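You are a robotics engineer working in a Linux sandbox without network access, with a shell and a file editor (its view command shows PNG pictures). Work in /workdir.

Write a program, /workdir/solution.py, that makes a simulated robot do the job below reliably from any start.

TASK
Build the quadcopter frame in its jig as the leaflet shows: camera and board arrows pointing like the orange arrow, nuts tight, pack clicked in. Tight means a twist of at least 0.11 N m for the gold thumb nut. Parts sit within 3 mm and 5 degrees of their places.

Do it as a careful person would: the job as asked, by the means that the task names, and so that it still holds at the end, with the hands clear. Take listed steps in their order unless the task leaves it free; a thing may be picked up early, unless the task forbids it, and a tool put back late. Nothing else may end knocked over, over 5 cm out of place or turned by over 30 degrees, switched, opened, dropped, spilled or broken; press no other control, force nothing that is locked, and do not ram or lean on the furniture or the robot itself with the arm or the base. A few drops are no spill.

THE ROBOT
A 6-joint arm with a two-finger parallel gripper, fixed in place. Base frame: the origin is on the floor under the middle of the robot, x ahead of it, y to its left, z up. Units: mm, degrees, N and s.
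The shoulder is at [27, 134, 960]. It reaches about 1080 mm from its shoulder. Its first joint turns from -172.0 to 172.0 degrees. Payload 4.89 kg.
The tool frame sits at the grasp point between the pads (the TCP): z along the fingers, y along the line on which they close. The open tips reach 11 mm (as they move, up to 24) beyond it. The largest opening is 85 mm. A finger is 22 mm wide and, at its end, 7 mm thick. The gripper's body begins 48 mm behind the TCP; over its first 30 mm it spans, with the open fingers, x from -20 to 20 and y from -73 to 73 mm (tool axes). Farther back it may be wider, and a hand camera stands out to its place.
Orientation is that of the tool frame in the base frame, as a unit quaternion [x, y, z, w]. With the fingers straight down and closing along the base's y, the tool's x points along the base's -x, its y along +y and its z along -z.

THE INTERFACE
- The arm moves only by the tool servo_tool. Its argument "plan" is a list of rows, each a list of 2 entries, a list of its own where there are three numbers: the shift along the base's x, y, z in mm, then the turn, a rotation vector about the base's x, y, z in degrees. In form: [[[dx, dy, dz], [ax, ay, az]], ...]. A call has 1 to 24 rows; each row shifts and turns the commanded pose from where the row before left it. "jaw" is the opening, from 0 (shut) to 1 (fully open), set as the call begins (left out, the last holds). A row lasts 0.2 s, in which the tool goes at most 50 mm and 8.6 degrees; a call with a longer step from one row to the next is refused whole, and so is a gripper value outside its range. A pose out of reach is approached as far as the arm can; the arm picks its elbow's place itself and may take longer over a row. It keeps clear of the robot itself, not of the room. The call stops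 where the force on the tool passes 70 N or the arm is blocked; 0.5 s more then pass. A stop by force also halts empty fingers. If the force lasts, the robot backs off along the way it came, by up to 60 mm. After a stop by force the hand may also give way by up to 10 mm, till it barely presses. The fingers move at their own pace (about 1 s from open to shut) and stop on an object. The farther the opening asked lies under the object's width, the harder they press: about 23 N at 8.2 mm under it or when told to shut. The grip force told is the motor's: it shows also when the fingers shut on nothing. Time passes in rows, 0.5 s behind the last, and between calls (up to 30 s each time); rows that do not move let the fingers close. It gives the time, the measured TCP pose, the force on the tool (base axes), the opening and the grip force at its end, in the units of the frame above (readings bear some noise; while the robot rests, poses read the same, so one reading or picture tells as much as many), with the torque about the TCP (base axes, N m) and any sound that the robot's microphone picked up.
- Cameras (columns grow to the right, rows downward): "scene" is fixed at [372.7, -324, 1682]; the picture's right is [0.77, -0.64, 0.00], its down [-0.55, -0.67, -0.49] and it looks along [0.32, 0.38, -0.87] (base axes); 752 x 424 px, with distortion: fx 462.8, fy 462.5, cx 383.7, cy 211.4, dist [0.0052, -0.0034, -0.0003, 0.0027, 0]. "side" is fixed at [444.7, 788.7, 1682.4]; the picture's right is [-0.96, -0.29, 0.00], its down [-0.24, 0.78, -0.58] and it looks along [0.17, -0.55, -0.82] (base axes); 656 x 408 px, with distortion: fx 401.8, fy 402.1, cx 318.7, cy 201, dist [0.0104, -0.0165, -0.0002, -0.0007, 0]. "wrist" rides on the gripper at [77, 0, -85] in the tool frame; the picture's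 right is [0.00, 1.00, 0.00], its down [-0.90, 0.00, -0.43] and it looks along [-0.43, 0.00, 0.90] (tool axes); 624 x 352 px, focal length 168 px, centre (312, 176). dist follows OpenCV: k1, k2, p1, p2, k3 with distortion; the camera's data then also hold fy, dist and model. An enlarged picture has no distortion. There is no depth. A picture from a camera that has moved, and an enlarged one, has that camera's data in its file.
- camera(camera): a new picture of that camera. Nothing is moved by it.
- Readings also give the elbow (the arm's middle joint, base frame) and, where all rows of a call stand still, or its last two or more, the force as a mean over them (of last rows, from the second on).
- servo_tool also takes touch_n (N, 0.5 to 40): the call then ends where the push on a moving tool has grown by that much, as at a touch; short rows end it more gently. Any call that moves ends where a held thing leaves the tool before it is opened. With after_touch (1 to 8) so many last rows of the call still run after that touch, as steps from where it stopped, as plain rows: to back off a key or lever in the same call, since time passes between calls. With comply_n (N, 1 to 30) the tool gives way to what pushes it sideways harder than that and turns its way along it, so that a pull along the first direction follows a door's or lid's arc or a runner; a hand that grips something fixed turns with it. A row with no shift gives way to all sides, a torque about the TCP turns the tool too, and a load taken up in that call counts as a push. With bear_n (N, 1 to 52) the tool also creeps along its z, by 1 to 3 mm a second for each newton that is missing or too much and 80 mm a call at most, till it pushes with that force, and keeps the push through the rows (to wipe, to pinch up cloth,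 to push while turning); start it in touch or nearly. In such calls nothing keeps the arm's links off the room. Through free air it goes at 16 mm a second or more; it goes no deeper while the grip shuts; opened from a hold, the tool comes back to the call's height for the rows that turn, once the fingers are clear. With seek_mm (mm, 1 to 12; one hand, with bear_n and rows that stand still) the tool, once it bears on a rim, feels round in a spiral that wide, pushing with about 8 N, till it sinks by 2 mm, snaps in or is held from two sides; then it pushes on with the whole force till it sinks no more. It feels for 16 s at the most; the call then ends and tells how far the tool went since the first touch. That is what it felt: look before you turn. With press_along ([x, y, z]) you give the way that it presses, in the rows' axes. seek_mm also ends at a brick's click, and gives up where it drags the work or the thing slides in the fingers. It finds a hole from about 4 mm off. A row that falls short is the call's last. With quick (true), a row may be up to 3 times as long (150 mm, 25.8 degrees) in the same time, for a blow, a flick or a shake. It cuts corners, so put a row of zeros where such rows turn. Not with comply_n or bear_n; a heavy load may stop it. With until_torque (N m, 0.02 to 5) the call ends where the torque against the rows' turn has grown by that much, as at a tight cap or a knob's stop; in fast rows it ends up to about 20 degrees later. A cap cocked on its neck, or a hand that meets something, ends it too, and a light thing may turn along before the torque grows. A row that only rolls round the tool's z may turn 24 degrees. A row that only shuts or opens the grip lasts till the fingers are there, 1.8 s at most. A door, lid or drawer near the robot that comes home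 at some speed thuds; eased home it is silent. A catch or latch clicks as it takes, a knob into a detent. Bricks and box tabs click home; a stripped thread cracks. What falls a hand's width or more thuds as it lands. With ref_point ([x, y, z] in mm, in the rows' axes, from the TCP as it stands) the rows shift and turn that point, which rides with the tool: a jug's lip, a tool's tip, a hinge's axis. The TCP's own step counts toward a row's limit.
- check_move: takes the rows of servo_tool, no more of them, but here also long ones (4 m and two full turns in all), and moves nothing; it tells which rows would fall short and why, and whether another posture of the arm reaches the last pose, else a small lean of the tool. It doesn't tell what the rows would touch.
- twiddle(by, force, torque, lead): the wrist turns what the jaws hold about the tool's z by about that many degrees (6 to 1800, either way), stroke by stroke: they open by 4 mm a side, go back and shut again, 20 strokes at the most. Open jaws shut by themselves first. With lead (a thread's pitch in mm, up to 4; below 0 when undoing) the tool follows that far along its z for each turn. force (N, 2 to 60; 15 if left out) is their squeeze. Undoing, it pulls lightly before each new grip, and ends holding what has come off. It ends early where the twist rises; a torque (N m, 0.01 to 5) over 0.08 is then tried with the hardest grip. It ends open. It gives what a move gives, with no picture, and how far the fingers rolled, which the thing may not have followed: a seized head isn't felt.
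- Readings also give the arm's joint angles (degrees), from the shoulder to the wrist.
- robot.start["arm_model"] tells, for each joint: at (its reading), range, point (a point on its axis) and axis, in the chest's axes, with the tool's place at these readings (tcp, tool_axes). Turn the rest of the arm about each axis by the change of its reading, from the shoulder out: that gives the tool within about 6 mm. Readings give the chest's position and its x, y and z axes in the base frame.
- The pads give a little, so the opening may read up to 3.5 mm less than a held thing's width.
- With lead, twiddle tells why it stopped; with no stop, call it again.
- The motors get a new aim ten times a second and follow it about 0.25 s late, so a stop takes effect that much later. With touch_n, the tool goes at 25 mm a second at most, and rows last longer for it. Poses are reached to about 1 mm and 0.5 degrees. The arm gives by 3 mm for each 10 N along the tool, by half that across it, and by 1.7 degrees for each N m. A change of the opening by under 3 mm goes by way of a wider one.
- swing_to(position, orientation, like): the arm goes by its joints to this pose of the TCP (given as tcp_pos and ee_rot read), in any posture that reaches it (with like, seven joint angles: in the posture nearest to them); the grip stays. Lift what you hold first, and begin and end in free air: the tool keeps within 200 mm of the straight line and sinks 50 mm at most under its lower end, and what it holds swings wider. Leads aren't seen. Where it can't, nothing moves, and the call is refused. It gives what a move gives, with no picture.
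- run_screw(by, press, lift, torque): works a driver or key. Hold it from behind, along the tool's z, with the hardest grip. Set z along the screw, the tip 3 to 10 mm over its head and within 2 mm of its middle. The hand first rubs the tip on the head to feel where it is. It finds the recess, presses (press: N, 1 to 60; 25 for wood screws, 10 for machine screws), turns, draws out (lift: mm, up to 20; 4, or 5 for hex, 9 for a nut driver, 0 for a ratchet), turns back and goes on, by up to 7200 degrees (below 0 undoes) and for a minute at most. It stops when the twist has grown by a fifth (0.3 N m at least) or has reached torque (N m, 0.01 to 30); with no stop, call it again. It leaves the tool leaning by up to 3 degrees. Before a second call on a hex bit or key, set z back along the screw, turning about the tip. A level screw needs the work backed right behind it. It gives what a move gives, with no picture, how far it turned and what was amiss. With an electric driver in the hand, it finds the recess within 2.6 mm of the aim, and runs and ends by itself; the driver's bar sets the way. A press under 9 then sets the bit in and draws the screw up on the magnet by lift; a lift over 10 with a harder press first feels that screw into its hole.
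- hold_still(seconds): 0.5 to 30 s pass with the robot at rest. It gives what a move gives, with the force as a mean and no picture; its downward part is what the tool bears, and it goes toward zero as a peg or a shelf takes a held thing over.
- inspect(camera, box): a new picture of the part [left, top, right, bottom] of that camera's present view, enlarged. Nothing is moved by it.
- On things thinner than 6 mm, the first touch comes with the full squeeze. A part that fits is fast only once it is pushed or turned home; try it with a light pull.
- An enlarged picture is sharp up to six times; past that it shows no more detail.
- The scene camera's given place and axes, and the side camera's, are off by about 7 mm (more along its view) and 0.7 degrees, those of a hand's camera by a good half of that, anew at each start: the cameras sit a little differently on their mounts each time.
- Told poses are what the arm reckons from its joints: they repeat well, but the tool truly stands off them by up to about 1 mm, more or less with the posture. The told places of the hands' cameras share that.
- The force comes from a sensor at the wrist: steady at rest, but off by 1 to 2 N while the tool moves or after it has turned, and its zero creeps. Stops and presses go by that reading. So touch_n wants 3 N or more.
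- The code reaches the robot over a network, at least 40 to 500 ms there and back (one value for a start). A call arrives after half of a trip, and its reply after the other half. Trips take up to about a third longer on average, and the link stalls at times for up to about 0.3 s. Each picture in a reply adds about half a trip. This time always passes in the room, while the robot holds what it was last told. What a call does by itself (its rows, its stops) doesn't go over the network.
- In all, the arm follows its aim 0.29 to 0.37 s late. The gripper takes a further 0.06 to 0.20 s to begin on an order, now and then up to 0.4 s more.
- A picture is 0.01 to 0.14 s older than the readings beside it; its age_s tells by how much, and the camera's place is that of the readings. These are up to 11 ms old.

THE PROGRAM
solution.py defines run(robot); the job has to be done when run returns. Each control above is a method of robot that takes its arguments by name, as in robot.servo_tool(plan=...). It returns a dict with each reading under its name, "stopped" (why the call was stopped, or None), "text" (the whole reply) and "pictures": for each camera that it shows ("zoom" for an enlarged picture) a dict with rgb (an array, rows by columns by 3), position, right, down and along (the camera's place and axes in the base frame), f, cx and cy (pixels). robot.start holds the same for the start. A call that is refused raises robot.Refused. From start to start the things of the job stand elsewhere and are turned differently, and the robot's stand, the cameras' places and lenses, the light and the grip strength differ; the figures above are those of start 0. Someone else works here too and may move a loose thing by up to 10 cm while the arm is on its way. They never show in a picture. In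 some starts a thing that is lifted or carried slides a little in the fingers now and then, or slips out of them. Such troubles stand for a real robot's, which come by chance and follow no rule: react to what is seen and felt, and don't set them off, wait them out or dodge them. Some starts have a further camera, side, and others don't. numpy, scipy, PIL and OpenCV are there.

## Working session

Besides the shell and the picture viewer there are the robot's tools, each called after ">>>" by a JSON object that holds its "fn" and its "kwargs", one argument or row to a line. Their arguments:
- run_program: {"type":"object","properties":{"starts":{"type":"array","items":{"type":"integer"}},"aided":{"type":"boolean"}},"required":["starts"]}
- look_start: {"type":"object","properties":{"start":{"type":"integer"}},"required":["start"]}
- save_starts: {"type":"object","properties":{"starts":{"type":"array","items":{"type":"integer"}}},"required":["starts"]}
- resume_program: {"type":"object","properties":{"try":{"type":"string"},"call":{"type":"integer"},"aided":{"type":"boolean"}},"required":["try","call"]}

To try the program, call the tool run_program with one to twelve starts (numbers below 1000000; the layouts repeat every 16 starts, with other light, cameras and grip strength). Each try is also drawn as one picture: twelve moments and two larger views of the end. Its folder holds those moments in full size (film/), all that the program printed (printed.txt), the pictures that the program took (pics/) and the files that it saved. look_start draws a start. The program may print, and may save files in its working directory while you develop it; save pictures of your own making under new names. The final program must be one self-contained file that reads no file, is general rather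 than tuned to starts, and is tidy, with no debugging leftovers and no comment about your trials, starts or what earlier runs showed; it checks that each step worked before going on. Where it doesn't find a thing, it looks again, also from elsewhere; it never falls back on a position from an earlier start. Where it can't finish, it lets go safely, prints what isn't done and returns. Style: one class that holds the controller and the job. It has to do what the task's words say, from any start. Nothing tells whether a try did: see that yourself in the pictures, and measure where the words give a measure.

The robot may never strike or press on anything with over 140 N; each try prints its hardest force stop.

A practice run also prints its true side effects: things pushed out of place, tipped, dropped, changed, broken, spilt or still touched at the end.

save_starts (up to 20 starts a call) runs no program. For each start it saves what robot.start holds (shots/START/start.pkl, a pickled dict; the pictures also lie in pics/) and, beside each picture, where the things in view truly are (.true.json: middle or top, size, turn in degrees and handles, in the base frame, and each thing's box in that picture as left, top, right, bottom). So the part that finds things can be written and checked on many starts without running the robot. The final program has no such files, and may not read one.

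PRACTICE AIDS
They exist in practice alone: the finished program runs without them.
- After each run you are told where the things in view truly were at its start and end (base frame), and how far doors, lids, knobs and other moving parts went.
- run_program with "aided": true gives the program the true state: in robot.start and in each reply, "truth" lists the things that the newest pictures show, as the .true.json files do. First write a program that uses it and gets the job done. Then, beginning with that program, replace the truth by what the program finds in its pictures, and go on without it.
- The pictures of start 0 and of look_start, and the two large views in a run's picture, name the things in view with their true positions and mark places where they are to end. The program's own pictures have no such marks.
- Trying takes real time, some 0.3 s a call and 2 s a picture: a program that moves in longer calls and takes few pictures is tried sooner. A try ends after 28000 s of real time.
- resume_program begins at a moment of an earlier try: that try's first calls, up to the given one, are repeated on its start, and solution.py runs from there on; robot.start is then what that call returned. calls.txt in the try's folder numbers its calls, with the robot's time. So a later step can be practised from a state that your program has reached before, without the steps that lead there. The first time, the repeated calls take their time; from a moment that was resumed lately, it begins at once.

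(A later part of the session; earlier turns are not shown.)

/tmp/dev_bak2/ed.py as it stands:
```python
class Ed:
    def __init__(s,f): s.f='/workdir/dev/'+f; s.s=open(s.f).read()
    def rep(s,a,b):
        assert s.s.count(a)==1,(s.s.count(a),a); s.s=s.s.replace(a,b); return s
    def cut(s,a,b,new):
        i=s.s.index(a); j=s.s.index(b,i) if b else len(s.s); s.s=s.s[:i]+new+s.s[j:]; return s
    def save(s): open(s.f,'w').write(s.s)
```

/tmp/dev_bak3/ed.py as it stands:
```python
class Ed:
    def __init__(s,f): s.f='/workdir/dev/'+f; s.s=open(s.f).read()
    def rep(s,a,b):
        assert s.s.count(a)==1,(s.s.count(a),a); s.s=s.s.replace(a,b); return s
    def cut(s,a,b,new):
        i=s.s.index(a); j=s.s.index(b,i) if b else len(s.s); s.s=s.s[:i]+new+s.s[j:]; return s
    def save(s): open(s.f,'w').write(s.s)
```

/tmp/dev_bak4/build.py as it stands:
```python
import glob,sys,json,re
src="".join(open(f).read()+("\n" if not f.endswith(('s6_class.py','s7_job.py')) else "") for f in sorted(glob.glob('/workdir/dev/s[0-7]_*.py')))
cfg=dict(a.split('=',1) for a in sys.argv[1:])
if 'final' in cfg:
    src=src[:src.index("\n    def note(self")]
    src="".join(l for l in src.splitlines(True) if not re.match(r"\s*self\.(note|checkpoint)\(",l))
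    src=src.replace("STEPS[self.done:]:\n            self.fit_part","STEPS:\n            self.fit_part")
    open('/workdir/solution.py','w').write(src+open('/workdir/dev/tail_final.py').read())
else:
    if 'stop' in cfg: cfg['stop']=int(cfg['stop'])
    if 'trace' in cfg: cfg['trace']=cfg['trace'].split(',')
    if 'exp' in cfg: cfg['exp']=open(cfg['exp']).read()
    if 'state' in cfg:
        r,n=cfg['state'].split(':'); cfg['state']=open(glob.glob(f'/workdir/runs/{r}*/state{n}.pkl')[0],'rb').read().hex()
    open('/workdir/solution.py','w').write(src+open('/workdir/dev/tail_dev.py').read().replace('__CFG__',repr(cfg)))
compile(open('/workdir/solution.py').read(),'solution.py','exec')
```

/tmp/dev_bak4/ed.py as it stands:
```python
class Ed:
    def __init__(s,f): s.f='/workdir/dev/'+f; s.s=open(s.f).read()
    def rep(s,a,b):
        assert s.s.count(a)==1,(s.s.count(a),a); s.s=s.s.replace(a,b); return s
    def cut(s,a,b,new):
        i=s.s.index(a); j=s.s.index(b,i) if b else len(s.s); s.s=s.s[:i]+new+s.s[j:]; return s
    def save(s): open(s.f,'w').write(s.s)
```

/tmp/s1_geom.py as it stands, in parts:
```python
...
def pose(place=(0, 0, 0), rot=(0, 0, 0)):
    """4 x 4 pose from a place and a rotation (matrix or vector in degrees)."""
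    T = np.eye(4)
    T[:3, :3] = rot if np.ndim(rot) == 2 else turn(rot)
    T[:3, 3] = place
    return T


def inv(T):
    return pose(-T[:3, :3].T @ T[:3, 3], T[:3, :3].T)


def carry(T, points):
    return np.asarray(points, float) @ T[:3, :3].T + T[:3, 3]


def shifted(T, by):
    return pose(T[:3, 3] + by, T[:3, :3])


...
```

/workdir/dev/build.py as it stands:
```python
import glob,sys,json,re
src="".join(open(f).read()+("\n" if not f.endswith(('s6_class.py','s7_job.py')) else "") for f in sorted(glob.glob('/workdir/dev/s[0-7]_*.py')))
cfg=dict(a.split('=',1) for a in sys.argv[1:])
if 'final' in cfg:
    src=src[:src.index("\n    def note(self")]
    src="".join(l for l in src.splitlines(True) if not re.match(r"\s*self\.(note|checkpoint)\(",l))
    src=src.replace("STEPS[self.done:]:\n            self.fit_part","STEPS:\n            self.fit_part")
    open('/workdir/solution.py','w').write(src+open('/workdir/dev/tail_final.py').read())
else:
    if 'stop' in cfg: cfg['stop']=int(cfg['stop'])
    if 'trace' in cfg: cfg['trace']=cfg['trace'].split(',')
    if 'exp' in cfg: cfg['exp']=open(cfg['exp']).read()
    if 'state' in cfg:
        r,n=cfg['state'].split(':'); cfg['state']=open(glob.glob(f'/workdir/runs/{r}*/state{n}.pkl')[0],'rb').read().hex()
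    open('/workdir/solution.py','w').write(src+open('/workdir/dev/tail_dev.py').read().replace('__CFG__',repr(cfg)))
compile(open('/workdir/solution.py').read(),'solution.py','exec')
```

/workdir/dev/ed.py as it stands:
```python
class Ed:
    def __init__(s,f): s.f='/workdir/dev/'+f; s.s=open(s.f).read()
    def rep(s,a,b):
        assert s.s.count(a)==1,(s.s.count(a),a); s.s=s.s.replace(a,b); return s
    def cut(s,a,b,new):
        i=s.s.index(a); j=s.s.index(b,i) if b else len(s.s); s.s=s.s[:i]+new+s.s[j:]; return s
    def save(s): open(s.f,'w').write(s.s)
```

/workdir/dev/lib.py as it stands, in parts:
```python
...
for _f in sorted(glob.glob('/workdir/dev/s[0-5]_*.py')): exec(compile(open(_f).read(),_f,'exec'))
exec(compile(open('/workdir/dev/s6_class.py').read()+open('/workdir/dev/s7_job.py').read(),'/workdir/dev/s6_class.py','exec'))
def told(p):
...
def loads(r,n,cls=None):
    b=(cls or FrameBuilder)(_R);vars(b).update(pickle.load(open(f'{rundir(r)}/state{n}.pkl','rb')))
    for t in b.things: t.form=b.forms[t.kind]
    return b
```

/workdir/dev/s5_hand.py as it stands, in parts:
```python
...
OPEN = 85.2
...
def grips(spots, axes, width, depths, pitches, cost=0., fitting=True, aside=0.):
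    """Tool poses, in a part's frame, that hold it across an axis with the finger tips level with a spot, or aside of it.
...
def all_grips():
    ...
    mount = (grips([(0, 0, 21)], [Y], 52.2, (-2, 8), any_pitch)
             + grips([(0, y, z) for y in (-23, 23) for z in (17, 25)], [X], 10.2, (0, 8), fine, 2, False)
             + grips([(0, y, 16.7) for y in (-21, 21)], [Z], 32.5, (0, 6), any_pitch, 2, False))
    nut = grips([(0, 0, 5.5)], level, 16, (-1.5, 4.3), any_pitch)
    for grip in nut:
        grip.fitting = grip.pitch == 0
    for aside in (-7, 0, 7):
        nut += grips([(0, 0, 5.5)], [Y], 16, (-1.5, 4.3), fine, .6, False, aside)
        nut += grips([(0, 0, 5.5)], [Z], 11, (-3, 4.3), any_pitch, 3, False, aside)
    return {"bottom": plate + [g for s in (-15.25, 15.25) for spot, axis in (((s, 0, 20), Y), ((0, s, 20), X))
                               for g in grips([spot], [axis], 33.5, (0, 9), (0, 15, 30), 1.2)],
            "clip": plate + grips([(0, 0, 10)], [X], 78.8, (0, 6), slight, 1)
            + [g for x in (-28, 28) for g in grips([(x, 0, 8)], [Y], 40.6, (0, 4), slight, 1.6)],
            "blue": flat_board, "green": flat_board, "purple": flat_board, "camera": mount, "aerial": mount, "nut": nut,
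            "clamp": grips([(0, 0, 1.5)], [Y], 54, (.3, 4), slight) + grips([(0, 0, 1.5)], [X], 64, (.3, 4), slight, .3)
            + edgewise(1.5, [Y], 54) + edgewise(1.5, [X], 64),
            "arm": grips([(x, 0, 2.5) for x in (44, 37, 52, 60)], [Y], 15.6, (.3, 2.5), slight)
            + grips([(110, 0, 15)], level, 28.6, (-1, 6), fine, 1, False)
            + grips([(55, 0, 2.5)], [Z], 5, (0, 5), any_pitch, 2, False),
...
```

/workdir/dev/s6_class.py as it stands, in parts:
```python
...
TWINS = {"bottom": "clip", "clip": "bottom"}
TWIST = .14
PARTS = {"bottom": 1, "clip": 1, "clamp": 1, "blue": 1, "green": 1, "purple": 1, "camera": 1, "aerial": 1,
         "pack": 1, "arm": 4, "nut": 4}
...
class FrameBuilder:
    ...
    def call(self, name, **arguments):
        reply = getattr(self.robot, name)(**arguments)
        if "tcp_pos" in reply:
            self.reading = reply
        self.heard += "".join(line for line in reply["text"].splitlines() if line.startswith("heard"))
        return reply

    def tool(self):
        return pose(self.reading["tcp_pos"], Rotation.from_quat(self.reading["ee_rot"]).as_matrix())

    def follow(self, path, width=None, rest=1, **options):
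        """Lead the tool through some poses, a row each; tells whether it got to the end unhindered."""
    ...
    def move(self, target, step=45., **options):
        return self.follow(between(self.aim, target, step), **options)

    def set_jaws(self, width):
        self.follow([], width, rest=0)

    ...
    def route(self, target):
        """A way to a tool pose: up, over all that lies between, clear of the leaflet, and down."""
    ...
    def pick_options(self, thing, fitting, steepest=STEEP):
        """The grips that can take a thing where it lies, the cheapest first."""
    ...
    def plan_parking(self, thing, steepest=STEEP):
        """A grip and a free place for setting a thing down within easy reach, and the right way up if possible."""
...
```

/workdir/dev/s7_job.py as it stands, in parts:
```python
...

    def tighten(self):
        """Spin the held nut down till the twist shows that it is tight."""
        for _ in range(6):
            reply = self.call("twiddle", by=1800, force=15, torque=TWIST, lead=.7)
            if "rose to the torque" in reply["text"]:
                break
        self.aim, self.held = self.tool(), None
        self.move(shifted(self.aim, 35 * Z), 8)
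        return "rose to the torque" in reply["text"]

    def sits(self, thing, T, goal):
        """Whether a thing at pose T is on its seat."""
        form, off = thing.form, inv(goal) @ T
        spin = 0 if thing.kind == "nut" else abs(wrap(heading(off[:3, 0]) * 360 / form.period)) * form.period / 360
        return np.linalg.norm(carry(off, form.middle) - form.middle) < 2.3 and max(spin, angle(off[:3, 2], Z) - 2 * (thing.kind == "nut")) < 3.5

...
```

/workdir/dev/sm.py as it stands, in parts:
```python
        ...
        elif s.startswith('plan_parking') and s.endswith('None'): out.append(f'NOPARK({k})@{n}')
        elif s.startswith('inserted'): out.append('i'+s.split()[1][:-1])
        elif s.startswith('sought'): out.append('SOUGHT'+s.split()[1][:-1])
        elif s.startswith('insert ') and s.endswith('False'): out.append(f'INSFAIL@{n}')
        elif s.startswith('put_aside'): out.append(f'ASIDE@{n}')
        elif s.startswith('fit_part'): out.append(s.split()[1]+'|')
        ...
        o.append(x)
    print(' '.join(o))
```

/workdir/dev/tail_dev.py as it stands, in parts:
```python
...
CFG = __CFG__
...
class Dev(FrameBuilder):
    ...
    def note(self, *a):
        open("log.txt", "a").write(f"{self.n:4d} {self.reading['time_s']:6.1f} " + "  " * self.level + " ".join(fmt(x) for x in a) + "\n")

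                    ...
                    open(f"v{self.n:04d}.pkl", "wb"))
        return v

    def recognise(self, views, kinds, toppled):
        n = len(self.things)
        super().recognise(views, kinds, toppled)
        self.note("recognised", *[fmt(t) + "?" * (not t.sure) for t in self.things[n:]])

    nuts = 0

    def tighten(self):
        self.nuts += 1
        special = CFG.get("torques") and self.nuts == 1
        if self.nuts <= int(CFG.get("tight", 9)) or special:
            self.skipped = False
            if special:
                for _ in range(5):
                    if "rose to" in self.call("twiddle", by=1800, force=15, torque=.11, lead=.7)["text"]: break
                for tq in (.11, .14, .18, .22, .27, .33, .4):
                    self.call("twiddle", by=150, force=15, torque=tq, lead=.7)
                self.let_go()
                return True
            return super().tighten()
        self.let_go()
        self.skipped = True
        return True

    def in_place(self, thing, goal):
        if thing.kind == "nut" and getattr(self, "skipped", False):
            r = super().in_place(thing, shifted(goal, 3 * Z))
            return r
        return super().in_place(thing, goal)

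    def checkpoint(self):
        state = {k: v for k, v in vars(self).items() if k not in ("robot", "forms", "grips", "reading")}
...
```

View /tmp/a.png

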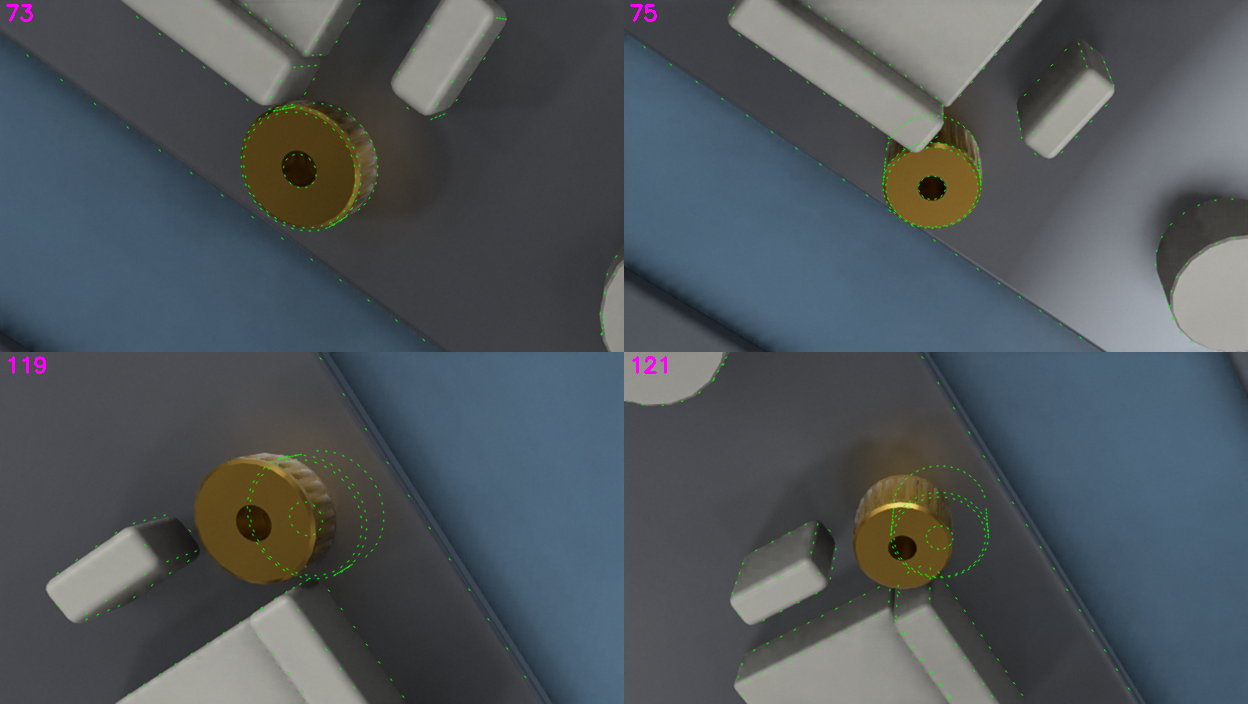

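```bash
cd /workdir/dev; for a in "239 270" "239 451"; do set -- $a; echo == $a; awk -v n=$2 '$1>=n && $1<=n+36' ../runs/025_start$1/log.txt | grep "examine\|pick\|recogn" | sed 's/ \+/ /g' | cut -c1-250 | head -5; done; python - <<'E'
from ed import Ed
e=Ed('s5_hand.py')
e.rep('''        nut += grips([(0, 0, 5.5)], [Z], 11, (-3, 4.3), any_pitch, 3, False, aside)
''','''        nut += grips([(0, 0, 5.5)], [Z], 11, (-3, 4.3), any_pitch, 3, False, aside)
        nut += grips([(0, 0, 5.5)], level * bool(aside), 16, (-1.5, 4.3), (0, 15, 30, 150, 165, 180), .8, False, aside)
''')
e.save()
e=Ed('s7_job.py')
e.cut('    def tighten(self):','    def sits(','''    def tighten(self):
        """Spin the held nut down till the twist shows that it is snug, and nip it up; tells whether that worked."""
        turns = (self.call("twiddle", by=1800, force=15, torque=SNUG, lead=PITCH) for _ in range(6))
        snug = any("rose to the torque" in reply["text"] for reply in turns)
        if snug:
            self.call("twiddle", by=45, force=15, torque=FIRM, lead=PITCH)
        self.aim, self.held = self.tool(), None
        self.move(shifted(self.aim, 35 * Z), 8)
        return snug

''')
e.save()
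e=Ed('s6_class.py')
e.rep("TWIST = .14\n","SNUG, FIRM, PITCH = .14, .19, .7\n")
e.save()
E
cat > /tmp/t3.py <<'E'
exec(open('/workdir/dev/lib.py').read())
b=loads('025_start243',71)
th=min(b.things,key=lambda t:np.linalg.norm(carry(t.T,t.form.middle)-(819,6,751)))
for c in ((819.1,5.8,745.8),(822.2,9.9,745.8)):
  for yaw in (0,7,61,100):
    th.T=pose(c,yaw*Z);t0=time.process_time()
    o=b.pick_options(th,False);p=b.plan_parking(th)
    print(len(o),[(x.grip.pitch,round(x.depth,1),x.gap,round(x.cost,1)) for x in o[:3]],p and round(p.depth,1),round(time.process_time()-t0,1))
E
python /tmp/t3.py
```

```text
== 239 270
 270 603.1 pick <arm [726.9 381.7 759.6] yaw -90 tilt 0> <plan w15.6 at[37. 0. 27.] pitch0 d0.4 gap2.5 c3.6> -> False
 274 609.8 examine <arm [726.9 381.7 762.4] yaw -90 tilt 0> [[727.05 412.58 769.81] [-127.6 -126.9 0.2]] -> True <arm [719.3 381.2 759. ] yaw -89 tilt 0>
 280 622.0 pick <arm [719.3 381.2 759. ] yaw -89 tilt 0> <plan w15.6 at[37. 0. 27.] pitch0 d2.2 gap2.5 c2.0> -> True
 296 656.4 examine <arm [839.7 251.4 770.4] yaw 122 tilt 7> [[845.42 241.59 776.21] [-156.8 87.4 -11.7]] -> True <arm [839.9 251.8 769.9] yaw 122 tilt 6>
 302 672.3 pick <arm [839.9 251.8 769.9] yaw 122 tilt 6> <plan w28.6 at[110. 0. 39.] pitch0.0 d6.0 gap7 c1.0> -> True
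== 239 451
 451 977.7 pick <clip [ 722.1 -462.3 746.4] yaw -180 tilt 0> <plan w78.8 at[ 0. 0. 24.] pitch0 d6.0 gap7 c1.1> -> False
 459 994.0 examine <clip [ 722.1 -462.3 750. ] yaw -180 tilt 0> [[ 722.04 -462.3 764.13] [-180. -0. -0.2]] -> True <clip [ 703.3 -557.8 746.3] yaw 17 tilt 0>
 465 1007.6 pick <clip [ 703.3 -557.8 746.3] yaw 17 tilt 0> <plan w78.8 at[ 0. 0. 24.] pitch0 d6.0 gap7 c1.0> -> True
 476 1031.5 examine <nut [698.1 273.8 745.7] yaw -150 tilt 0> [[698.04 273.79 770.07] [-23.6 178.4 -0.1]] -> True <nut [698.9 271.4 744.9] yaw 171 tilt 0>
 482 1043.6 pick <nut [698.9 271.4 744.9] yaw 171 tilt 0> <plan w16 at[ 0. 0. 30.] pitch0 d4.3 gap7 c0.0> -> True
56 [(0, 4.3, 7, 0.8), (0, 4.3, 7, 0.8), (0, 4.3, 7, 0.8)] 4.3 2.7
44 [(0, 4.3, 7, 0.8), (0, 4.3, 7, 0.8), (0, 4.3, 7, 0.8)] 4.3 2.9
56 [(0, 4.3, 7, 0.8), (0, 4.3, 7, 0.8), (0, 4.3, 7, 0.8)] 3.8 3.0
74 [(np.float64(0.0), 4.3, 7, 0.6), (np.float64(0.0), 4.3, 7, 0.6), (np.float64(7.5), np.float64(4.2), 7, np.float64(0.7))] 4.3 3.0
18 [(0, 4.3, 7, 0.8), (0, 4.3, 7, 0.8), (0, 4.3, 4, 1.2)] 4.3 2.7
24 [(0, 4.3, 7, 0.8), (0, 4.3, 7, 0.8), (0, 4.3, 7, 0.8)] 4.3 2.9
18 [(0, 4.3, 7, 0.8), (0, 4.3, 7, 0.8), (0, 4.3, 4, 1.2)] 1.8 3.0
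24 [(0, 4.3, 7, 0.8), (0, 4.3, 7, 0.8), (0, 4.3, 7, 0.8)] 2.5 2.9
```

```bash
cd /workdir/runs; for f in 0{19,20,21,22,25}*/log.txt; do grep -A6 "left the tool" $f | grep "left the tool\|insert \|pick \|set_down\|park " | sed -e 's/ \+/ /g' -e 's/F \[.*|//' -e 's/the commanded.*one//' | cut -c1-150 | sed "s/^/${f:4:9} /"; done | head -40
```

```text
sed: -e expression #1, char 15: unknown option to 's'
sed: -e expression #1, char 15: unknown option to 's'
sed: -e expression #1, char 15: unknown option to 's'
sed: -e expression #1, char 15: unknown option to 's'
sed: -e expression #1, char 15: unknown option to 's'
sed: -e expression #1, char 13: unknown option to 's'
sed: -e expression #1, char 15: unknown option to 's'
sed: -e expression #1, char 15: unknown option to 's'
sed: -e expression #1, char 15: unknown option to 's'
sed: -e expression #1, char 15: unknown option to 's'
sed: -e expression #1, char 15: unknown option to 's'
sed: -e expression #1, char 15: unknown option to 's'
sed: -e expression #1, char 15: unknown option to 's'
sed: -e expression #1, char 15: unknown option to 's'
sed: -e expression #1, char 15: unknown option to 's'
sed: -e expression #1, char 15: unknown option to 's'
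sed: -e expression #1, char 15: unknown option to 's'
sed: -e expression #1, char 15: unknown option to 's'
sed: -e expression #1, char 15: unknown option to 's'
sed: -e expression #1, char 15: unknown option to 's'
sed: -e expression #1, char 15: unknown option to 's'
sed: -e expression #1, char 15: unknown option to 's'
sed: -e expression #1, char 15: unknown option to 's'
sed: -e expression #1, char 15: unknown option to 's'
sed: -e expression #1, char 15: unknown option to 's'
sed: -e expression #1, char 15: unknown option to 's'
sed: -e expression #1, char 15: unknown option to 's'
```

```bash
cd /workdir/runs; for f in 0{19,20,21,22,25}*/log.txt; do grep -A6 "left the tool" $f | grep "left the tool\|insert \|pick \|set_down" | sed -e 's/ \+/ /g' -e 's/F \[.*|//' -e 's/the commanded.*one//' -e 's/the held thing left the tool//' | cut -c1-110 | sed "s#^#${f:9:3} #"; done | head -30; awk '$1>=222 && $1<=236' 025_start251/log.txt | sed 's/ \+/ /g' | cut -c1-200
```

```text
14/  181 313.2 * servo_tool {} z808.80  stopped in row 24: ; 
14/  182 314.9 set_down [[774.38 461.31 739.9 ] [ -0.2 -0.1 -180. ]] -> None
214  189 319.8 * servo_tool {} z840.60  stopped in row 14: ; 
214  189 319.8 insert [[746.63 201.07 758.96] [ 0.3 -0.1 44.7]] 33 -> False
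214  414 701.7 * servo_tool {} z840.50  mean force: [0.18, -5.26, 1.52] / stopped in row 17: ; 
214  414 701.7 insert [[746.28 131.07 758.62] [ 0.2 0.2 -90.3]] 43 -> False
214  443 750.4 * servo_tool {} z849.50  stopped in row 10: ; 
214  443 750.4 insert [[746.28 131.07 758.62] [ 0.2 0.2 -90.3]] 43 -> False
218  169 319.4 * servo_tool {} z839.80  stopped in row 8: ; 
218  169 319.4 insert [[744.96 99.77 758.94] [ 0.1 0. -45. ]] 33 -> False
218  273 521.2 * servo_tool {} z789.70  mean force: [-1.29, -1.98, 11.09] / stopped in row 13: ; 
218  274 522.9 set_down [[623.01 519.85 740.66] [ 0.1 0. -90.1]] -> None
218  286 547.1 * servo_tool {} z839.60  stopped in row 8: ; 
218  286 547.1 insert [[744.96 99.77 758.94] [ 0.1 0.1 -135. ]] 33 -> False
221  107 230.2 * servo_tool {} z833.30  stopped in row 10: ; 
221  108 232.3 set_down [[672.74 310.26 740.26] [ -0.1 -0.2 119.8]] -> None
243  85 180.6 * servo_tool {'touch_n': 12} z781.20  stopped in row 4: ; 
243  87 184.1 pick <nut [819.1 5.8 751.7] yaw 67 tilt 0> <plan w16 at[-9. -9. 27.] pitch30 d-1.4 gap7 c3.5> -> Fal
251  229 435.9 * servo_tool {} z839.40  stopped in row 9: ; 
251  229 435.9 insert [[845.03 -0.87 767.9 ] [ -0.1 -0. -90. ]] 25 -> False
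 222 423.8 best_fit <blue [ 913.6 -299.8 759.8] yaw 0 tilt 1> (<..>,<..>) 25 -> <fit 0.81 m0.81 seen924 [[ 914.21 -299.19 756.04] [-0.4 -0. 0.1]]>
 222 423.8 examine <blue [ 913.6 -299.8 759.8] yaw 0 tilt 1> [[ 913.72 -299.5 782.45] [ 126.8 -126.8 0.5]] -> True <blue [ 914.2 -299.2 759.8] yaw 0 tilt 0>
 228 432.9 see_held -> <..> [[ 0.1 -0.13 22.76] [-126.8 126.9 -0. ]]
 228 432.9 pick <blue [ 914.2 -299.2 759.8] yaw 0 tilt 0> <plan w40 at[ 0. 0. 26.] pitch0 d3.5 gap7 c0.1> -> True
 229 435.9 * servo_tool {} z839.40 F [ 0.5 0.1 -0.4] M [-0.02 0.12 0.04] w 26.00 | stopped in row 9: the held thing left the tool; the commanded pose is now the measured one
 229 435.9 insert [[845.03 -0.87 767.9 ] [ -0.1 -0. -90. ]] 25 -> False
 230 437.9 put_aside -> None
 230 437.9 loose_ones blue -> (<blue [ 890.6 -196.2 748.1] yaw -31 tilt 0>)
 234 444.4 best_fit <blue [ 890.6 -196.2 748.1] yaw -31 tilt 0> (<..>,<..>) 25 -> <fit 0.78 m0.78 seen587 [[ 897.86 -230.23 753.65] [ 8.2 -14.7 1.9]]>
```

```bash
cd /workdir/dev; python - <<'E'
from ed import Ed
e=Ed('tail_dev.py')
e.rep('''    nuts = 0
''','''    nuts = 0
    rng = None
    tested = -1

    def insert(self, goal, entry):
        if self.rng is None:
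            self.rng = np.random.default_rng(int(self.robot.start["pictures"]["scene"]["rgb"].sum()))
        if CFG.get("drops") and self.tested < self.done:
            self.tested = self.done
            if self.rng.random() < float(CFG["drops"]):
                path = self.route(shifted(goal, (entry + 2.5) * Z) @ inv(self.held.in_hand))
                k = int(self.rng.integers(2, max(3, len(path) - 4)))
                self.follow(path[:k], rest=0)
                self.follow(path[k:k + 3], min(OPEN, self.held.grip.width + 14), rest=0)
                self.set_jaws(0)
                self.note("FORCED", self.held.kind, k, len(path), carry(inv(self.jig) @ self.aim @ self.held.in_hand, self.held.form.middle).round())
                return False
        return super().insert(goal, entry)
''')
e.save()
e=Ed('sm.py')
e.rep('''        elif s.startswith('put_aside')''','''        elif s.startswith('FORCED'): out.append(f'DROP({s.split()[1][:3]} {s[s.index("["):].replace(".","").replace("  "," ")})@{n}')
        elif s.startswith('put_aside')''')
e.rep("elif s.startswith('insert ') and s.endswith('False'): out","elif s.startswith('insert ') and s.endswith('False') and not out[-1].startswith('DROP'): out")
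e.rep("elif s.startswith('put_aside'): out","elif s.startswith('put_aside') and not out[-1].startswith('DROP'): out")
e.rep("elif s.startswith('inserted'): out","elif s.startswith('inserted') and (float(s.split()[1])>5 or float(s.split()[1])<-1.5): out")
e.save()
E
python build.py tight=0 drops=0.4
```

```text
(no output)
```

>>> {"fn": "run_program", "kwargs": {
  "starts": [256,257,258,260,262,264,265,266]
}}

```text
start 256: the program ran to its end; ended at 791 s after 491 calls; force stops 0; side effects: none; picture: runs/026_start256/film.png
truly, at the start (base frame, mm): studded bottom plate middle [626.0, 173.0, 776.0], turned 11.0 degrees; motor arm middle [786.0, 463.0, 775.0], turned -171.0 degrees; motor arm middle [750.0, 640.0, 759.0], turned -31.0 degrees; motor arm middle [555.0, 306.0, 772.0], turned 167.0 degrees; motor arm middle [830.0, 309.0, 765.0], turned 57.0 degrees; red clamp plate middle [815.0, -52.0, 759.0], turned -90.0 degrees; blue speed controller middle [815.0, -145.0, 759.0], turned 0.0 degrees; green flight controller middle [815.0, -228.0, 759.0], turned 90.0 degrees; purple video board middle [735.0, -228.0, 759.0], turned -90.0 degrees; orange camera mount middle [967.0, -112.0, 756.0], turned 82.0 degrees; blue aerial mount middle [780.0, 44.0, 753.0], turned -146.0 degrees; clip plate middle [536.0, 16.0, 762.0], turned -75.0 degrees; gold thumb nut middle [691.0, -171.0, 751.0], turned 156.0 degrees; gold thumb nut middle [696.0, 45.0, 751.0], turned -105.0 degrees; gold thumb nut middle [562.0, -100.0, 745.0], turned -161.0 degrees; gold thumb nut middle [899.0, -204.0, 745.0], turned -71.0 degrees
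truly, at the end (base frame, mm): studded bottom plate middle [745.0, 150.0, 779.0], turned 90.0 degrees; motor arm middle [793.0, 102.0, 778.0], turned -44.0 degrees; motor arm middle [697.0, 102.0, 778.0], turned -135.0 degrees; motor arm middle [697.0, 198.0, 778.0], turned 135.0 degrees; motor arm middle [793.0, 198.0, 778.0], turned 45.0 degrees; red clamp plate middle [746.0, 150.0, 765.0], turned -90.0 degrees; blue speed controller middle [745.0, 150.0, 771.0], turned -90.0 degrees; green flight controller middle [746.0, 150.0, 779.0], turned -90.0 degrees; purple video board middle [737.0, -198.0, 750.0], turned -87.0 degrees; orange camera mount middle [939.0, -188.0, 753.0], turned 102.0 degrees; blue aerial mount middle [782.0, -347.0, 749.0], turned -180.0 degrees; clip plate middle [535.0, 16.0, 762.0], turned -75.0 degrees; gold thumb nut middle [691.0, -171.0, 751.0], turned 156.0 degrees; gold thumb nut middle [588.0, -139.0, 745.0], turned -136.0 degrees; gold thumb nut middle [562.0, -100.0, 745.0], turned -161.0 degrees; gold thumb nut middle [899.0, -204.0, 745.0], turned -71.0 degrees
Stopped, as the purple could not be fitted. Not fitted: purple, aerial, camera, clip, nut, nut, nut, nut, pack
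done 8 calls 491 time 791.2 cpu 58.549106765

start 257: the program ran to its end; ended at 617 s after 382 calls; force stops 0; side effects: none; picture: runs/026_start257/film.png
truly, at the start (base frame, mm): studded bottom plate middle [718.0, 249.0, 779.0], turned -164.0 degrees; motor arm middle [561.0, 172.0, 768.0], turned -50.0 degrees; motor arm middle [745.0, 466.0, 759.0], turned 18.0 degrees; motor arm middle [711.0, 3.0, 765.0], turned -59.0 degrees; motor arm middle [873.0, 319.0, 763.0], turned 121.0 degrees; red clamp plate middle [815.0, -202.0, 759.0], turned -90.0 degrees; blue speed controller middle [815.0, -295.0, 759.0], turned 0.0 degrees; green flight controller middle [815.0, -378.0, 759.0], turned 90.0 degrees; purple video board middle [735.0, -378.0, 759.0], turned -90.0 degrees; orange camera mount middle [662.0, -125.0, 756.0], turned -97.0 degrees; blue aerial mount middle [947.0, -265.0, 749.0], turned 154.0 degrees; clip plate middle [560.0, -168.0, 765.0], turned -97.0 degrees; gold thumb nut middle [860.0, -102.0, 745.0], turned 37.0 degrees; gold thumb nut middle [637.0, -305.0, 751.0], turned -46.0 degrees; gold thumb nut middle [869.0, -23.0, 745.0], turned 65.0 degrees; gold thumb nut middle [557.0, -370.0, 745.0], turned -83.0 degrees
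truly, at the end (base frame, mm): studded bottom plate middle [745.0, 0.0, 779.0], turned 90.0 degrees; motor arm middle [698.0, 48.0, 778.0], turned 135.0 degrees; motor arm middle [698.0, -48.0, 778.0], turned -135.0 degrees; motor arm middle [793.0, -48.0, 778.0], turned -45.0 degrees; motor arm middle [794.0, 48.0, 778.0], turned 45.0 degrees; red clamp plate middle [746.0, 0.0, 765.0], turned -90.0 degrees; blue speed controller middle [759.0, -158.0, 748.0], turned 3.0 degrees; green flight controller middle [815.0, -378.0, 759.0], turned 90.0 degrees; purple video board middle [735.0, -378.0, 759.0], turned -90.0 degrees; orange camera mount middle [662.0, -125.0, 756.0], turned -97.0 degrees; blue aerial mount middle [947.0, -265.0, 749.0], turned 154.0 degrees; clip plate middle [560.0, -168.0, 765.0], turned -97.0 degrees; gold thumb nut middle [860.0, -102.0, 745.0], turned 37.0 degrees; gold thumb nut middle [637.0, -305.0, 751.0], turned -46.0 degrees; gold thumb nut middle [869.0, -23.0, 745.0], turned 65.0 degrees; gold thumb nut middle [557.0, -370.0, 745.0], turned -83.0 degrees
Stopped, as the blue could not be fitted. Not fitted: blue, green, purple, aerial, camera, clip, nut, nut, nut, nut, pack
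done 6 calls 382 time 616.8 cpu 55.772068391

start 258: the program ran to its end; ended at 772 s after 464 calls; force stops 0; side effects: none; picture: runs/026_start258/film.png
truly, at the start (base frame, mm): studded bottom plate middle [567.0, 252.0, 767.0], turned -94.0 degrees; motor arm middle [709.0, 452.0, 779.0], turned -23.0 degrees; motor arm middle [858.0, 349.0, 765.0], turned 146.0 degrees; motor arm middle [787.0, 45.0, 765.0], turned 75.0 degrees; motor arm middle [780.0, 194.0, 772.0], turned -73.0 degrees; red clamp plate middle [815.0, -152.0, 759.0], turned -90.0 degrees; blue speed controller middle [815.0, -245.0, 759.0], turned 0.0 degrees; green flight controller middle [815.0, -328.0, 759.0], turned 90.0 degrees; purple video board middle [735.0, -328.0, 759.0], turned -90.0 degrees; orange camera mount middle [686.0, -229.0, 762.0], turned 165.0 degrees; blue aerial mount middle [908.0, -276.0, 749.0], turned -37.0 degrees; clip plate middle [578.0, -167.0, 764.0], turned -96.0 degrees; gold thumb nut middle [736.0, -424.0, 745.0], turned 95.0 degrees; gold thumb nut middle [525.0, -410.0, 745.0], turned 43.0 degrees; gold thumb nut middle [709.0, 56.0, 751.0], turned -55.0 degrees; gold thumb nut middle [721.0, -76.0, 745.0], turned -138.0 degrees
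truly, at the end (base frame, mm): studded bottom plate middle [745.0, 50.0, 779.0], turned -90.0 degrees; motor arm middle [697.0, 98.0, 778.0], turned 135.0 degrees; motor arm middle [793.0, 98.0, 778.0], turned 45.0 degrees; motor arm middle [697.0, 3.0, 778.0], turned -135.0 degrees; motor arm middle [793.0, 2.0, 778.0], turned -45.0 degrees; red clamp plate middle [745.0, 50.0, 765.0], turned -90.0 degrees; blue speed controller middle [745.0, 50.0, 771.0], turned -90.0 degrees; green flight controller middle [750.0, 4.0, 768.0], turned -141.0 degrees; purple video board middle [735.0, -328.0, 759.0], turned -90.0 degrees; orange camera mount middle [686.0, -229.0, 762.0], turned 165.0 degrees; blue aerial mount middle [908.0, -276.0, 749.0], turned -37.0 degrees; clip plate middle [578.0, -167.0, 764.0], turned -96.0 degrees; gold thumb nut middle [736.0, -424.0, 745.0], turned 95.0 degrees; gold thumb nut middle [525.0, -410.0, 745.0], turned 43.0 degrees; gold thumb nut middle [597.0, 385.0, 745.0], turned 112.0 degrees; gold thumb nut middle [721.0, -76.0, 745.0], turned -138.0 degrees
Stopped, as the green could not be fitted. Not fitted: green, purple, aerial, camera, clip, nut, nut, nut, nut, pack
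done 7 calls 464 time 771.6 cpu 73.939645397

start 260: the program ran to its end; ended at 841 s after 488 calls; force stops 0; side effects: none; picture: runs/026_start260/film.png
truly, at the start (base frame, mm): studded bottom plate middle [664.0, 260.0, 781.0], turned -92.0 degrees; motor arm middle [907.0, 603.0, 759.0], turned 171.0 degrees; motor arm middle [860.0, 435.0, 769.0], turned -171.0 degrees; motor arm middle [876.0, 115.0, 771.0], turned -36.0 degrees; motor arm middle [747.0, 352.0, 764.0], turned -87.0 degrees; red clamp plate middle [915.0, -102.0, 759.0], turned -90.0 degrees; blue speed controller middle [915.0, -195.0, 759.0], turned 0.0 degrees; green flight controller middle [915.0, -278.0, 759.0], turned 90.0 degrees; purple video board middle [835.0, -278.0, 759.0], turned -90.0 degrees; orange camera mount middle [660.0, -228.0, 756.0], turned 155.0 degrees; blue aerial mount middle [650.0, -405.0, 749.0], turned 81.0 degrees; clip plate middle [698.0, 52.0, 760.0], turned -10.0 degrees; gold thumb nut middle [869.0, -342.0, 747.0], turned 6.0 degrees; gold thumb nut middle [651.0, -116.0, 745.0], turned -73.0 degrees; gold thumb nut middle [688.0, -132.0, 745.0], turned -10.0 degrees; gold thumb nut middle [792.0, 115.0, 751.0], turned -114.0 degrees
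truly, at the end (base frame, mm): studded bottom plate middle [846.0, 99.0, 779.0], turned -90.0 degrees; motor arm middle [798.0, 51.0, 778.0], turned -135.0 degrees; motor arm middle [798.0, 147.0, 778.0], turned 135.0 degrees; motor arm middle [894.0, 51.0, 778.0], turned -45.0 degrees; motor arm middle [894.0, 147.0, 778.0], turned 45.0 degrees; red clamp plate middle [846.0, 99.0, 765.0], turned -90.0 degrees; blue speed controller middle [846.0, 99.0, 771.0], turned -90.0 degrees; green flight controller middle [906.0, -230.0, 750.0], turned 112.0 degrees; purple video board middle [835.0, -278.0, 759.0], turned -90.0 degrees; orange camera mount middle [660.0, -228.0, 756.0], turned 155.0 degrees; blue aerial mount middle [650.0, -405.0, 749.0], turned 81.0 degrees; clip plate middle [878.0, 260.0, 747.0], turned 0.0 degrees; gold thumb nut middle [869.0, -342.0, 747.0], turned 6.0 degrees; gold thumb nut middle [651.0, -116.0, 745.0], turned -73.0 degrees; gold thumb nut middle [688.0, -132.0, 745.0], turned -10.0 degrees; gold thumb nut middle [685.0, 403.0, 745.0], turned 81.0 degrees
Stopped, as the green could not be fitted. Not fitted: green, purple, aerial, camera, clip, nut, nut, nut, nut, pack
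done 7 calls 488 time 840.9 cpu 58.938111118

start 262: the program ran to its end; ended at 1285 s after 614 calls; force stops 0; side effects: none; picture: runs/026_start262/film.png
truly, at the start (base frame, mm): studded bottom plate middle [760.0, 206.0, 769.0], turned -6.0 degrees; motor arm middle [715.0, 706.0, 759.0], turned 36.0 degrees; motor arm middle [601.0, 409.0, 765.0], turned 115.0 degrees; motor arm middle [835.0, 580.0, 765.0], turned 152.0 degrees; motor arm middle [585.0, 525.0, 763.0], turned 29.0 degrees; red clamp plate middle [815.0, -2.0, 759.0], turned -90.0 degrees; blue speed controller middle [815.0, -95.0, 759.0], turned 0.0 degrees; green flight controller middle [815.0, -178.0, 759.0], turned 90.0 degrees; purple video board middle [735.0, -178.0, 759.0], turned -90.0 degrees; orange camera mount middle [542.0, -142.0, 756.0], turned -23.0 degrees; blue aerial mount middle [682.0, -26.0, 755.0], turned -87.0 degrees; clip plate middle [568.0, 67.0, 762.0], turned 83.0 degrees; gold thumb nut middle [826.0, 318.0, 747.0], turned 2.0 degrees; gold thumb nut middle [592.0, -193.0, 745.0], turned 165.0 degrees; gold thumb nut middle [993.0, -109.0, 745.0], turned -153.0 degrees; gold thumb nut middle [899.0, -174.0, 745.0], turned -2.0 degrees
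truly, at the end (base frame, mm): studded bottom plate middle [745.0, 199.0, 779.0], turned -90.0 degrees; motor arm middle [697.0, 248.0, 778.0], turned 133.0 degrees; motor arm middle [793.0, 247.0, 778.0], turned 45.0 degrees; motor arm middle [697.0, 152.0, 778.0], turned -136.0 degrees; motor arm middle [793.0, 151.0, 778.0], turned -45.0 degrees; red clamp plate middle [745.0, 199.0, 765.0], turned -90.0 degrees; blue speed controller middle [744.0, 199.0, 771.0], turned -90.0 degrees; green flight controller middle [744.0, 199.0, 779.0], turned -90.0 degrees; purple video board middle [744.0, 199.0, 787.0], turned -90.0 degrees; orange camera mount middle [744.0, 123.0, 775.0], turned -90.0 degrees; blue aerial mount middle [745.0, 298.0, 784.0], turned -90.0 degrees; clip plate middle [745.0, 199.0, 799.0], turned 90.0 degrees; gold thumb nut middle [766.0, 269.0, 804.0], turned -142.0 degrees; gold thumb nut middle [766.0, 129.0, 804.0], turned -159.0 degrees; gold thumb nut middle [724.0, 129.0, 804.0], turned 112.0 degrees; gold thumb nut middle [724.0, 269.0, 804.0], turned 26.0 degrees
The frame is built.
done 17 calls 614 time 1285.1 cpu 88.02540948

start 264: the program ran to its end; ended at 670 s after 362 calls; force stops 0; side effects: none; picture: runs/026_start264/film.png
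truly, at the start (base frame, mm): studded bottom plate middle [591.0, 204.0, 775.0], turned -90.0 degrees; motor arm middle [918.0, 376.0, 763.0], turned 63.0 degrees; motor arm middle [767.0, 57.0, 765.0], turned -64.0 degrees; motor arm middle [799.0, 350.0, 775.0], turned 50.0 degrees; motor arm middle [771.0, 230.0, 766.0], turned -163.0 degrees; red clamp plate middle [865.0, -152.0, 759.0], turned -90.0 degrees; blue speed controller middle [865.0, -245.0, 759.0], turned 0.0 degrees; green flight controller middle [865.0, -328.0, 759.0], turned 90.0 degrees; purple video board middle [785.0, -328.0, 759.0], turned -90.0 degrees; orange camera mount middle [835.0, -439.0, 756.0], turned 42.0 degrees; blue aerial mount middle [786.0, -200.0, 755.0], turned 167.0 degrees; clip plate middle [608.0, -184.0, 759.0], turned 70.0 degrees; gold thumb nut middle [838.0, 33.0, 751.0], turned 112.0 degrees; gold thumb nut middle [712.0, -122.0, 751.0], turned -132.0 degrees; gold thumb nut middle [719.0, -71.0, 747.0], turned -6.0 degrees; gold thumb nut middle [1004.0, -201.0, 745.0], turned 163.0 degrees
truly, at the end (base frame, mm): studded bottom plate middle [698.0, 161.0, 769.0], turned -83.0 degrees; motor arm middle [918.0, 376.0, 763.0], turned 63.0 degrees; motor arm middle [625.0, 353.0, 759.0], turned 120.0 degrees; motor arm middle [799.0, 350.0, 775.0], turned 50.0 degrees; motor arm middle [635.0, 497.0, 759.0], turned -120.0 degrees; red clamp plate middle [865.0, -152.0, 759.0], turned -90.0 degrees; blue speed controller middle [865.0, -245.0, 759.0], turned 0.0 degrees; green flight controller middle [865.0, -328.0, 759.0], turned 90.0 degrees; purple video board middle [785.0, -328.0, 759.0], turned -90.0 degrees; orange camera mount middle [835.0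, -439.0, 756.0], turned 42.0 degrees; blue aerial mount middle [786.0, -200.0, 755.0], turned 167.0 degrees; clip plate middle [608.0, -184.0, 759.0], turned 70.0 degrees; gold thumb nut middle [625.0, 258.0, 745.0], turned -6.0 degrees; gold thumb nut middle [712.0, -122.0, 751.0], turned -132.0 degrees; gold thumb nut middle [719.0, -71.0, 747.0], turned -6.0 degrees; gold thumb nut middle [1004.0, -201.0, 745.0], turned 163.0 degrees
Stopped, as the bottom could not be fitted. Not fitted: bottom, arm, arm, arm, arm, clamp, blue, green, purple, aerial, camera, clip, nut, nut, nut, nut, pack
done 0 calls 362 time 670.3 cpu 66.196931183

start 265: the program ran to its end; ended at 643 s after 392 calls; force stops 0; side effects: none; picture: runs/026_start265/film.png
truly, at the start (base frame, mm): studded bottom plate middle [629.0, 77.0, 777.0], turned -46.0 degrees; motor arm middle [781.0, 539.0, 766.0], turned -142.0 degrees; motor arm middle [605.0, 374.0, 762.0], turned -75.0 degrees; motor arm middle [772.0, 430.0, 778.0], turned 13.0 degrees; motor arm middle [792.0, 127.0, 765.0], turned -10.0 degrees; red clamp plate middle [815.0, -102.0, 759.0], turned -90.0 degrees; blue speed controller middle [815.0, -195.0, 759.0], turned 0.0 degrees; green flight controller middle [815.0, -278.0, 759.0], turned 90.0 degrees; purple video board middle [735.0, -278.0, 759.0], turned -90.0 degrees; orange camera mount middle [711.0, 221.0, 756.0], turned -76.0 degrees; blue aerial mount middle [776.0, 11.0, 753.0], turned -120.0 degrees; clip plate middle [510.0, -180.0, 750.0], turned -80.0 degrees; gold thumb nut middle [872.0, -315.0, 747.0], turned 99.0 degrees; gold thumb nut middle [754.0, -117.0, 751.0], turned 73.0 degrees; gold thumb nut middle [554.0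, -196.0, 745.0], turned 102.0 degrees; gold thumb nut middle [637.0, -1.0, 748.0], turned -10.0 degrees
truly, at the end (base frame, mm): studded bottom plate middle [745.0, 99.0, 779.0], turned -90.0 degrees; motor arm middle [697.0, 52.0, 778.0], turned -136.0 degrees; motor arm middle [697.0, 148.0, 778.0], turned 135.0 degrees; motor arm middle [794.0, 147.0, 778.0], turned 45.0 degrees; motor arm middle [793.0, 51.0, 778.0], turned -45.0 degrees; red clamp plate middle [745.0, 100.0, 765.0], turned -90.0 degrees; blue speed controller middle [745.0, 99.0, 771.0], turned -91.0 degrees; green flight controller middle [789.0, -113.0, 757.0], turned -30.0 degrees; purple video board middle [735.0, -278.0, 759.0], turned -90.0 degrees; orange camera mount middle [711.0, 221.0, 756.0], turned -76.0 degrees; blue aerial mount middle [587.0, -333.0, 749.0], turned 120.0 degrees; clip plate middle [510.0, -180.0, 750.0], turned -80.0 degrees; gold thumb nut middle [872.0, -315.0, 747.0], turned 99.0 degrees; gold thumb nut middle [587.0, -141.0, 745.0], turned -159.0 degrees; gold thumb nut middle [554.0, -196.0, 745.0], turned 102.0 degrees; gold thumb nut middle [637.0, -1.0, 748.0], turned -10.0 degrees
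Stopped, as the green could not be fitted. Not fitted: green, purple, aerial, camera, clip, nut, nut, nut, nut, pack
done 7 calls 392 time 643.4 cpu 49.575716269

start 266: the program ran to its end; ended at 1338 s after 801 calls; force stops 0; side effects: none; picture: runs/026_start266/film.png
truly, at the start (base frame, mm): studded bottom plate middle [642.0, 126.0, 778.0], turned -102.0 degrees; motor arm middle [784.0, 248.0, 751.0], turned -173.0 degrees; motor arm middle [754.0, 569.0, 759.0], turned 0.0 degrees; motor arm middle [776.0, 106.0, 771.0], turned -60.0 degrees; motor arm middle [761.0, 471.0, 772.0], turned -84.0 degrees; red clamp plate middle [810.0, -76.0, 759.0], turned -84.0 degrees; blue speed controller middle [820.0, -169.0, 759.0], turned 6.0 degrees; green flight controller middle [830.0, -251.0, 759.0], turned 96.0 degrees; purple video board middle [750.0, -260.0, 759.0], turned -84.0 degrees; orange camera mount middle [557.0, -307.0, 756.0], turned -93.0 degrees; blue aerial mount middle [727.0, -409.0, 749.0], turned -169.0 degrees; clip plate middle [531.0, -86.0, 760.0], turned 81.0 degrees; gold thumb nut middle [869.0, 44.0, 745.0], turned -87.0 degrees; gold thumb nut middle [812.0, -376.0, 745.0], turned -80.0 degrees; gold thumb nut middle [697.0, 34.0, 751.0], turned 77.0 degrees; yellow clip-in pack middle [623.0, -178.0, 759.0], turned 50.0 degrees
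truly, at the end (base frame, mm): studded bottom plate middle [745.0, 100.0, 779.0], turned 90.0 degrees; motor arm middle [697.0, 52.0, 778.0], turned -135.0 degrees; motor arm middle [793.0, 148.0, 778.0], turned 45.0 degrees; motor arm middle [793.0, 52.0, 778.0], turned -45.0 degrees; motor arm middle [698.0, 148.0, 778.0], turned 135.0 degrees; red clamp plate middle [745.0, 100.0, 765.0], turned -90.0 degrees; blue speed controller middle [745.0, 100.0, 771.0], turned -90.0 degrees; green flight controller middle [745.0, 100.0, 779.0], turned -90.0 degrees; purple video board middle [745.0, 100.0, 787.0], turned -90.0 degrees; orange camera mount middle [745.0, 24.0, 775.0], turned -90.0 degrees; blue aerial mount middle [745.0, 198.0, 784.0], turned -90.0 degrees; clip plate middle [745.0, 100.0, 799.0], turned 90.0 degrees; gold thumb nut middle [724.0, 170.0, 804.0], turned -90.0 degrees; gold thumb nut middle [752.0, -232.0, 751.0], turned -180.0 degrees; gold thumb nut middle [766.0, 30.0, 804.0], turned 74.0 degrees; gold thumb nut middle [766.0, 170.0, 804.0], turned 23.0 degrees
Stopped, as the nut could not be fitted. Not fitted: nut, pack
done 15 calls 801 time 1337.7 cpu 127.458644418
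```

```bash
cd /workdir/dev; cat >> sm.py <<'E'
E
python - <<'E'
from ed import Ed
e=Ed('sm.py')
e.rep("    print(' '.join(o))","""    s=' '.join(o)
    s=re.sub(r'((?:NOPARK|PICKFAIL|EXFAIL|INSFAIL)\\((\\w+)\\)@\\d+ (?:park\\(\\w+\\) )?)(?:(?:NOPARK|PICKFAIL|EXFAIL|INSFAIL)\\(\\2\\)@\\d+ (?:park\\(\\w+\\) ?)?){3,}',lambda m:m[1]+'...x%d '%m[0].count('@'),s)
    print(s)""")
e.save()
E
python sm.py 026
```

```text
== 026_start256
park(nut) park(aer) bottom| [thud]@148 DROP(arm [-129  85  88])@149 park(arm) arm| arm| arm| park(arm) [thud]@254 DROP(arm [-232 -55  89])@255 arm| clamp| DROP(blu [98 23 74])@313 EXFAIL(blu)@318 blue| green| DROP(pur [252 -7 74])@381 EXFAIL(pur)@386 ...x12 PICKFAIL(pur)@490
== 026_start257
park(arm) DROP(bot [-107 -11  77])@111 bottom| [thud]@165 DROP(arm [-325  15  89])@166 arm| arm| arm| EXFAIL(arm)@231 arm| DROP(cla [121 43 77])@272 EXFAIL(cla)@277 clamp| DROP(blu [25 6 74])@316 EXFAIL(blu)@321 ...x13 
== 026_start258
park(nut) park(arm) SLIP@117 park(arm) EXFAIL(arm)@122 DROP(bot [-68 -59 76])@147 EXFAIL(bot)@152 bottom| arm| SLIP@224 INSFAIL@224 ASIDE@225 EXFAIL(arm)@229 arm| arm| arm| DROP(cla [41 14 77])@315 EXFAIL(cla)@320 clamp| DROP(blu [222 52 74])@361 EXFAIL(blu)@366 blue| DROP(gre [16 3 74])@406 NOPARK(gre)@415 park(gre) ...x13 
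== 026_start260
park(nut) park(arm) park(cli) bottom| arm| arm| park(arm) DROP(arm [-48 -48 88])@219 EXFAIL(arm)@224 park(arm) SLIP@257 INSFAIL@257 ASIDE@258 park(arm) arm| park(arm) arm| clamp| blue| DROP(gre [280 52 74])@378 PICKFAIL(gre)@391 ...x12 PICKFAIL(gre)@487
== 026_start262
bottom| arm| [thud]@174 DROP(arm [-125 -37  88])@175 arm| arm| park(arm) arm| clamp| DROP(blu [49 12 74])@287 EXFAIL(blu)@292 blue| green| purple| aerial| camera| clip| nut| DROP(nut [51 28 81])@460 EXFAIL(nut)@465 PICKFAIL(nut)@481 i8.3 i7.1 SOUGHT2.4 nut| PICKFAIL(nut)@511 park(nut) EXFAIL(nut)@516 park(nut) nut| park(nut) nut| [snap]@609 pack|
== 026_start264
park(nut) park(arm) DROP(bot [-52 -68 82])@107 EXFAIL(bot)@112 ...x14 
== 026_start265
park(arm) park(aer) bottom| arm| arm| park(arm) arm| park(arm) arm| clamp| blue| DROP(gre [165 30 74])@309 EXFAIL(gre)@314 ...x13 
== 026_start266
EXFAIL(nut)@51 EXFAIL(arm)@63 park(bot) park(nut) park(arm) SLIP@139 park(nut) bottom| arm| arm| park(arm) [thud]@240 DROP(arm [-86 -63 88])@241 EXFAIL(arm)@246 park(arm) arm| arm| DROP(cla [-0 0 76])@325 EXFAIL(cla)@330 clamp| DROP(blu [144 41 74])@377 EXFAIL(blu)@382 blue| DROP(gre [-0 0 74])@427 park(gre) green| purple| DROP(aer [157 -3 89])@495 EXFAIL(aer)@500 aerial| camera| clip| nut| nut| DROP(nut [266 51 81])@615 EXFAIL(nut)@620 park(nut) nut| EXFAIL(nut)@668 park(nut) DROP(nut [202 -6 80])@707 EXFAIL(nut)@712 ...x10 PICKFAIL(nut)@800
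```

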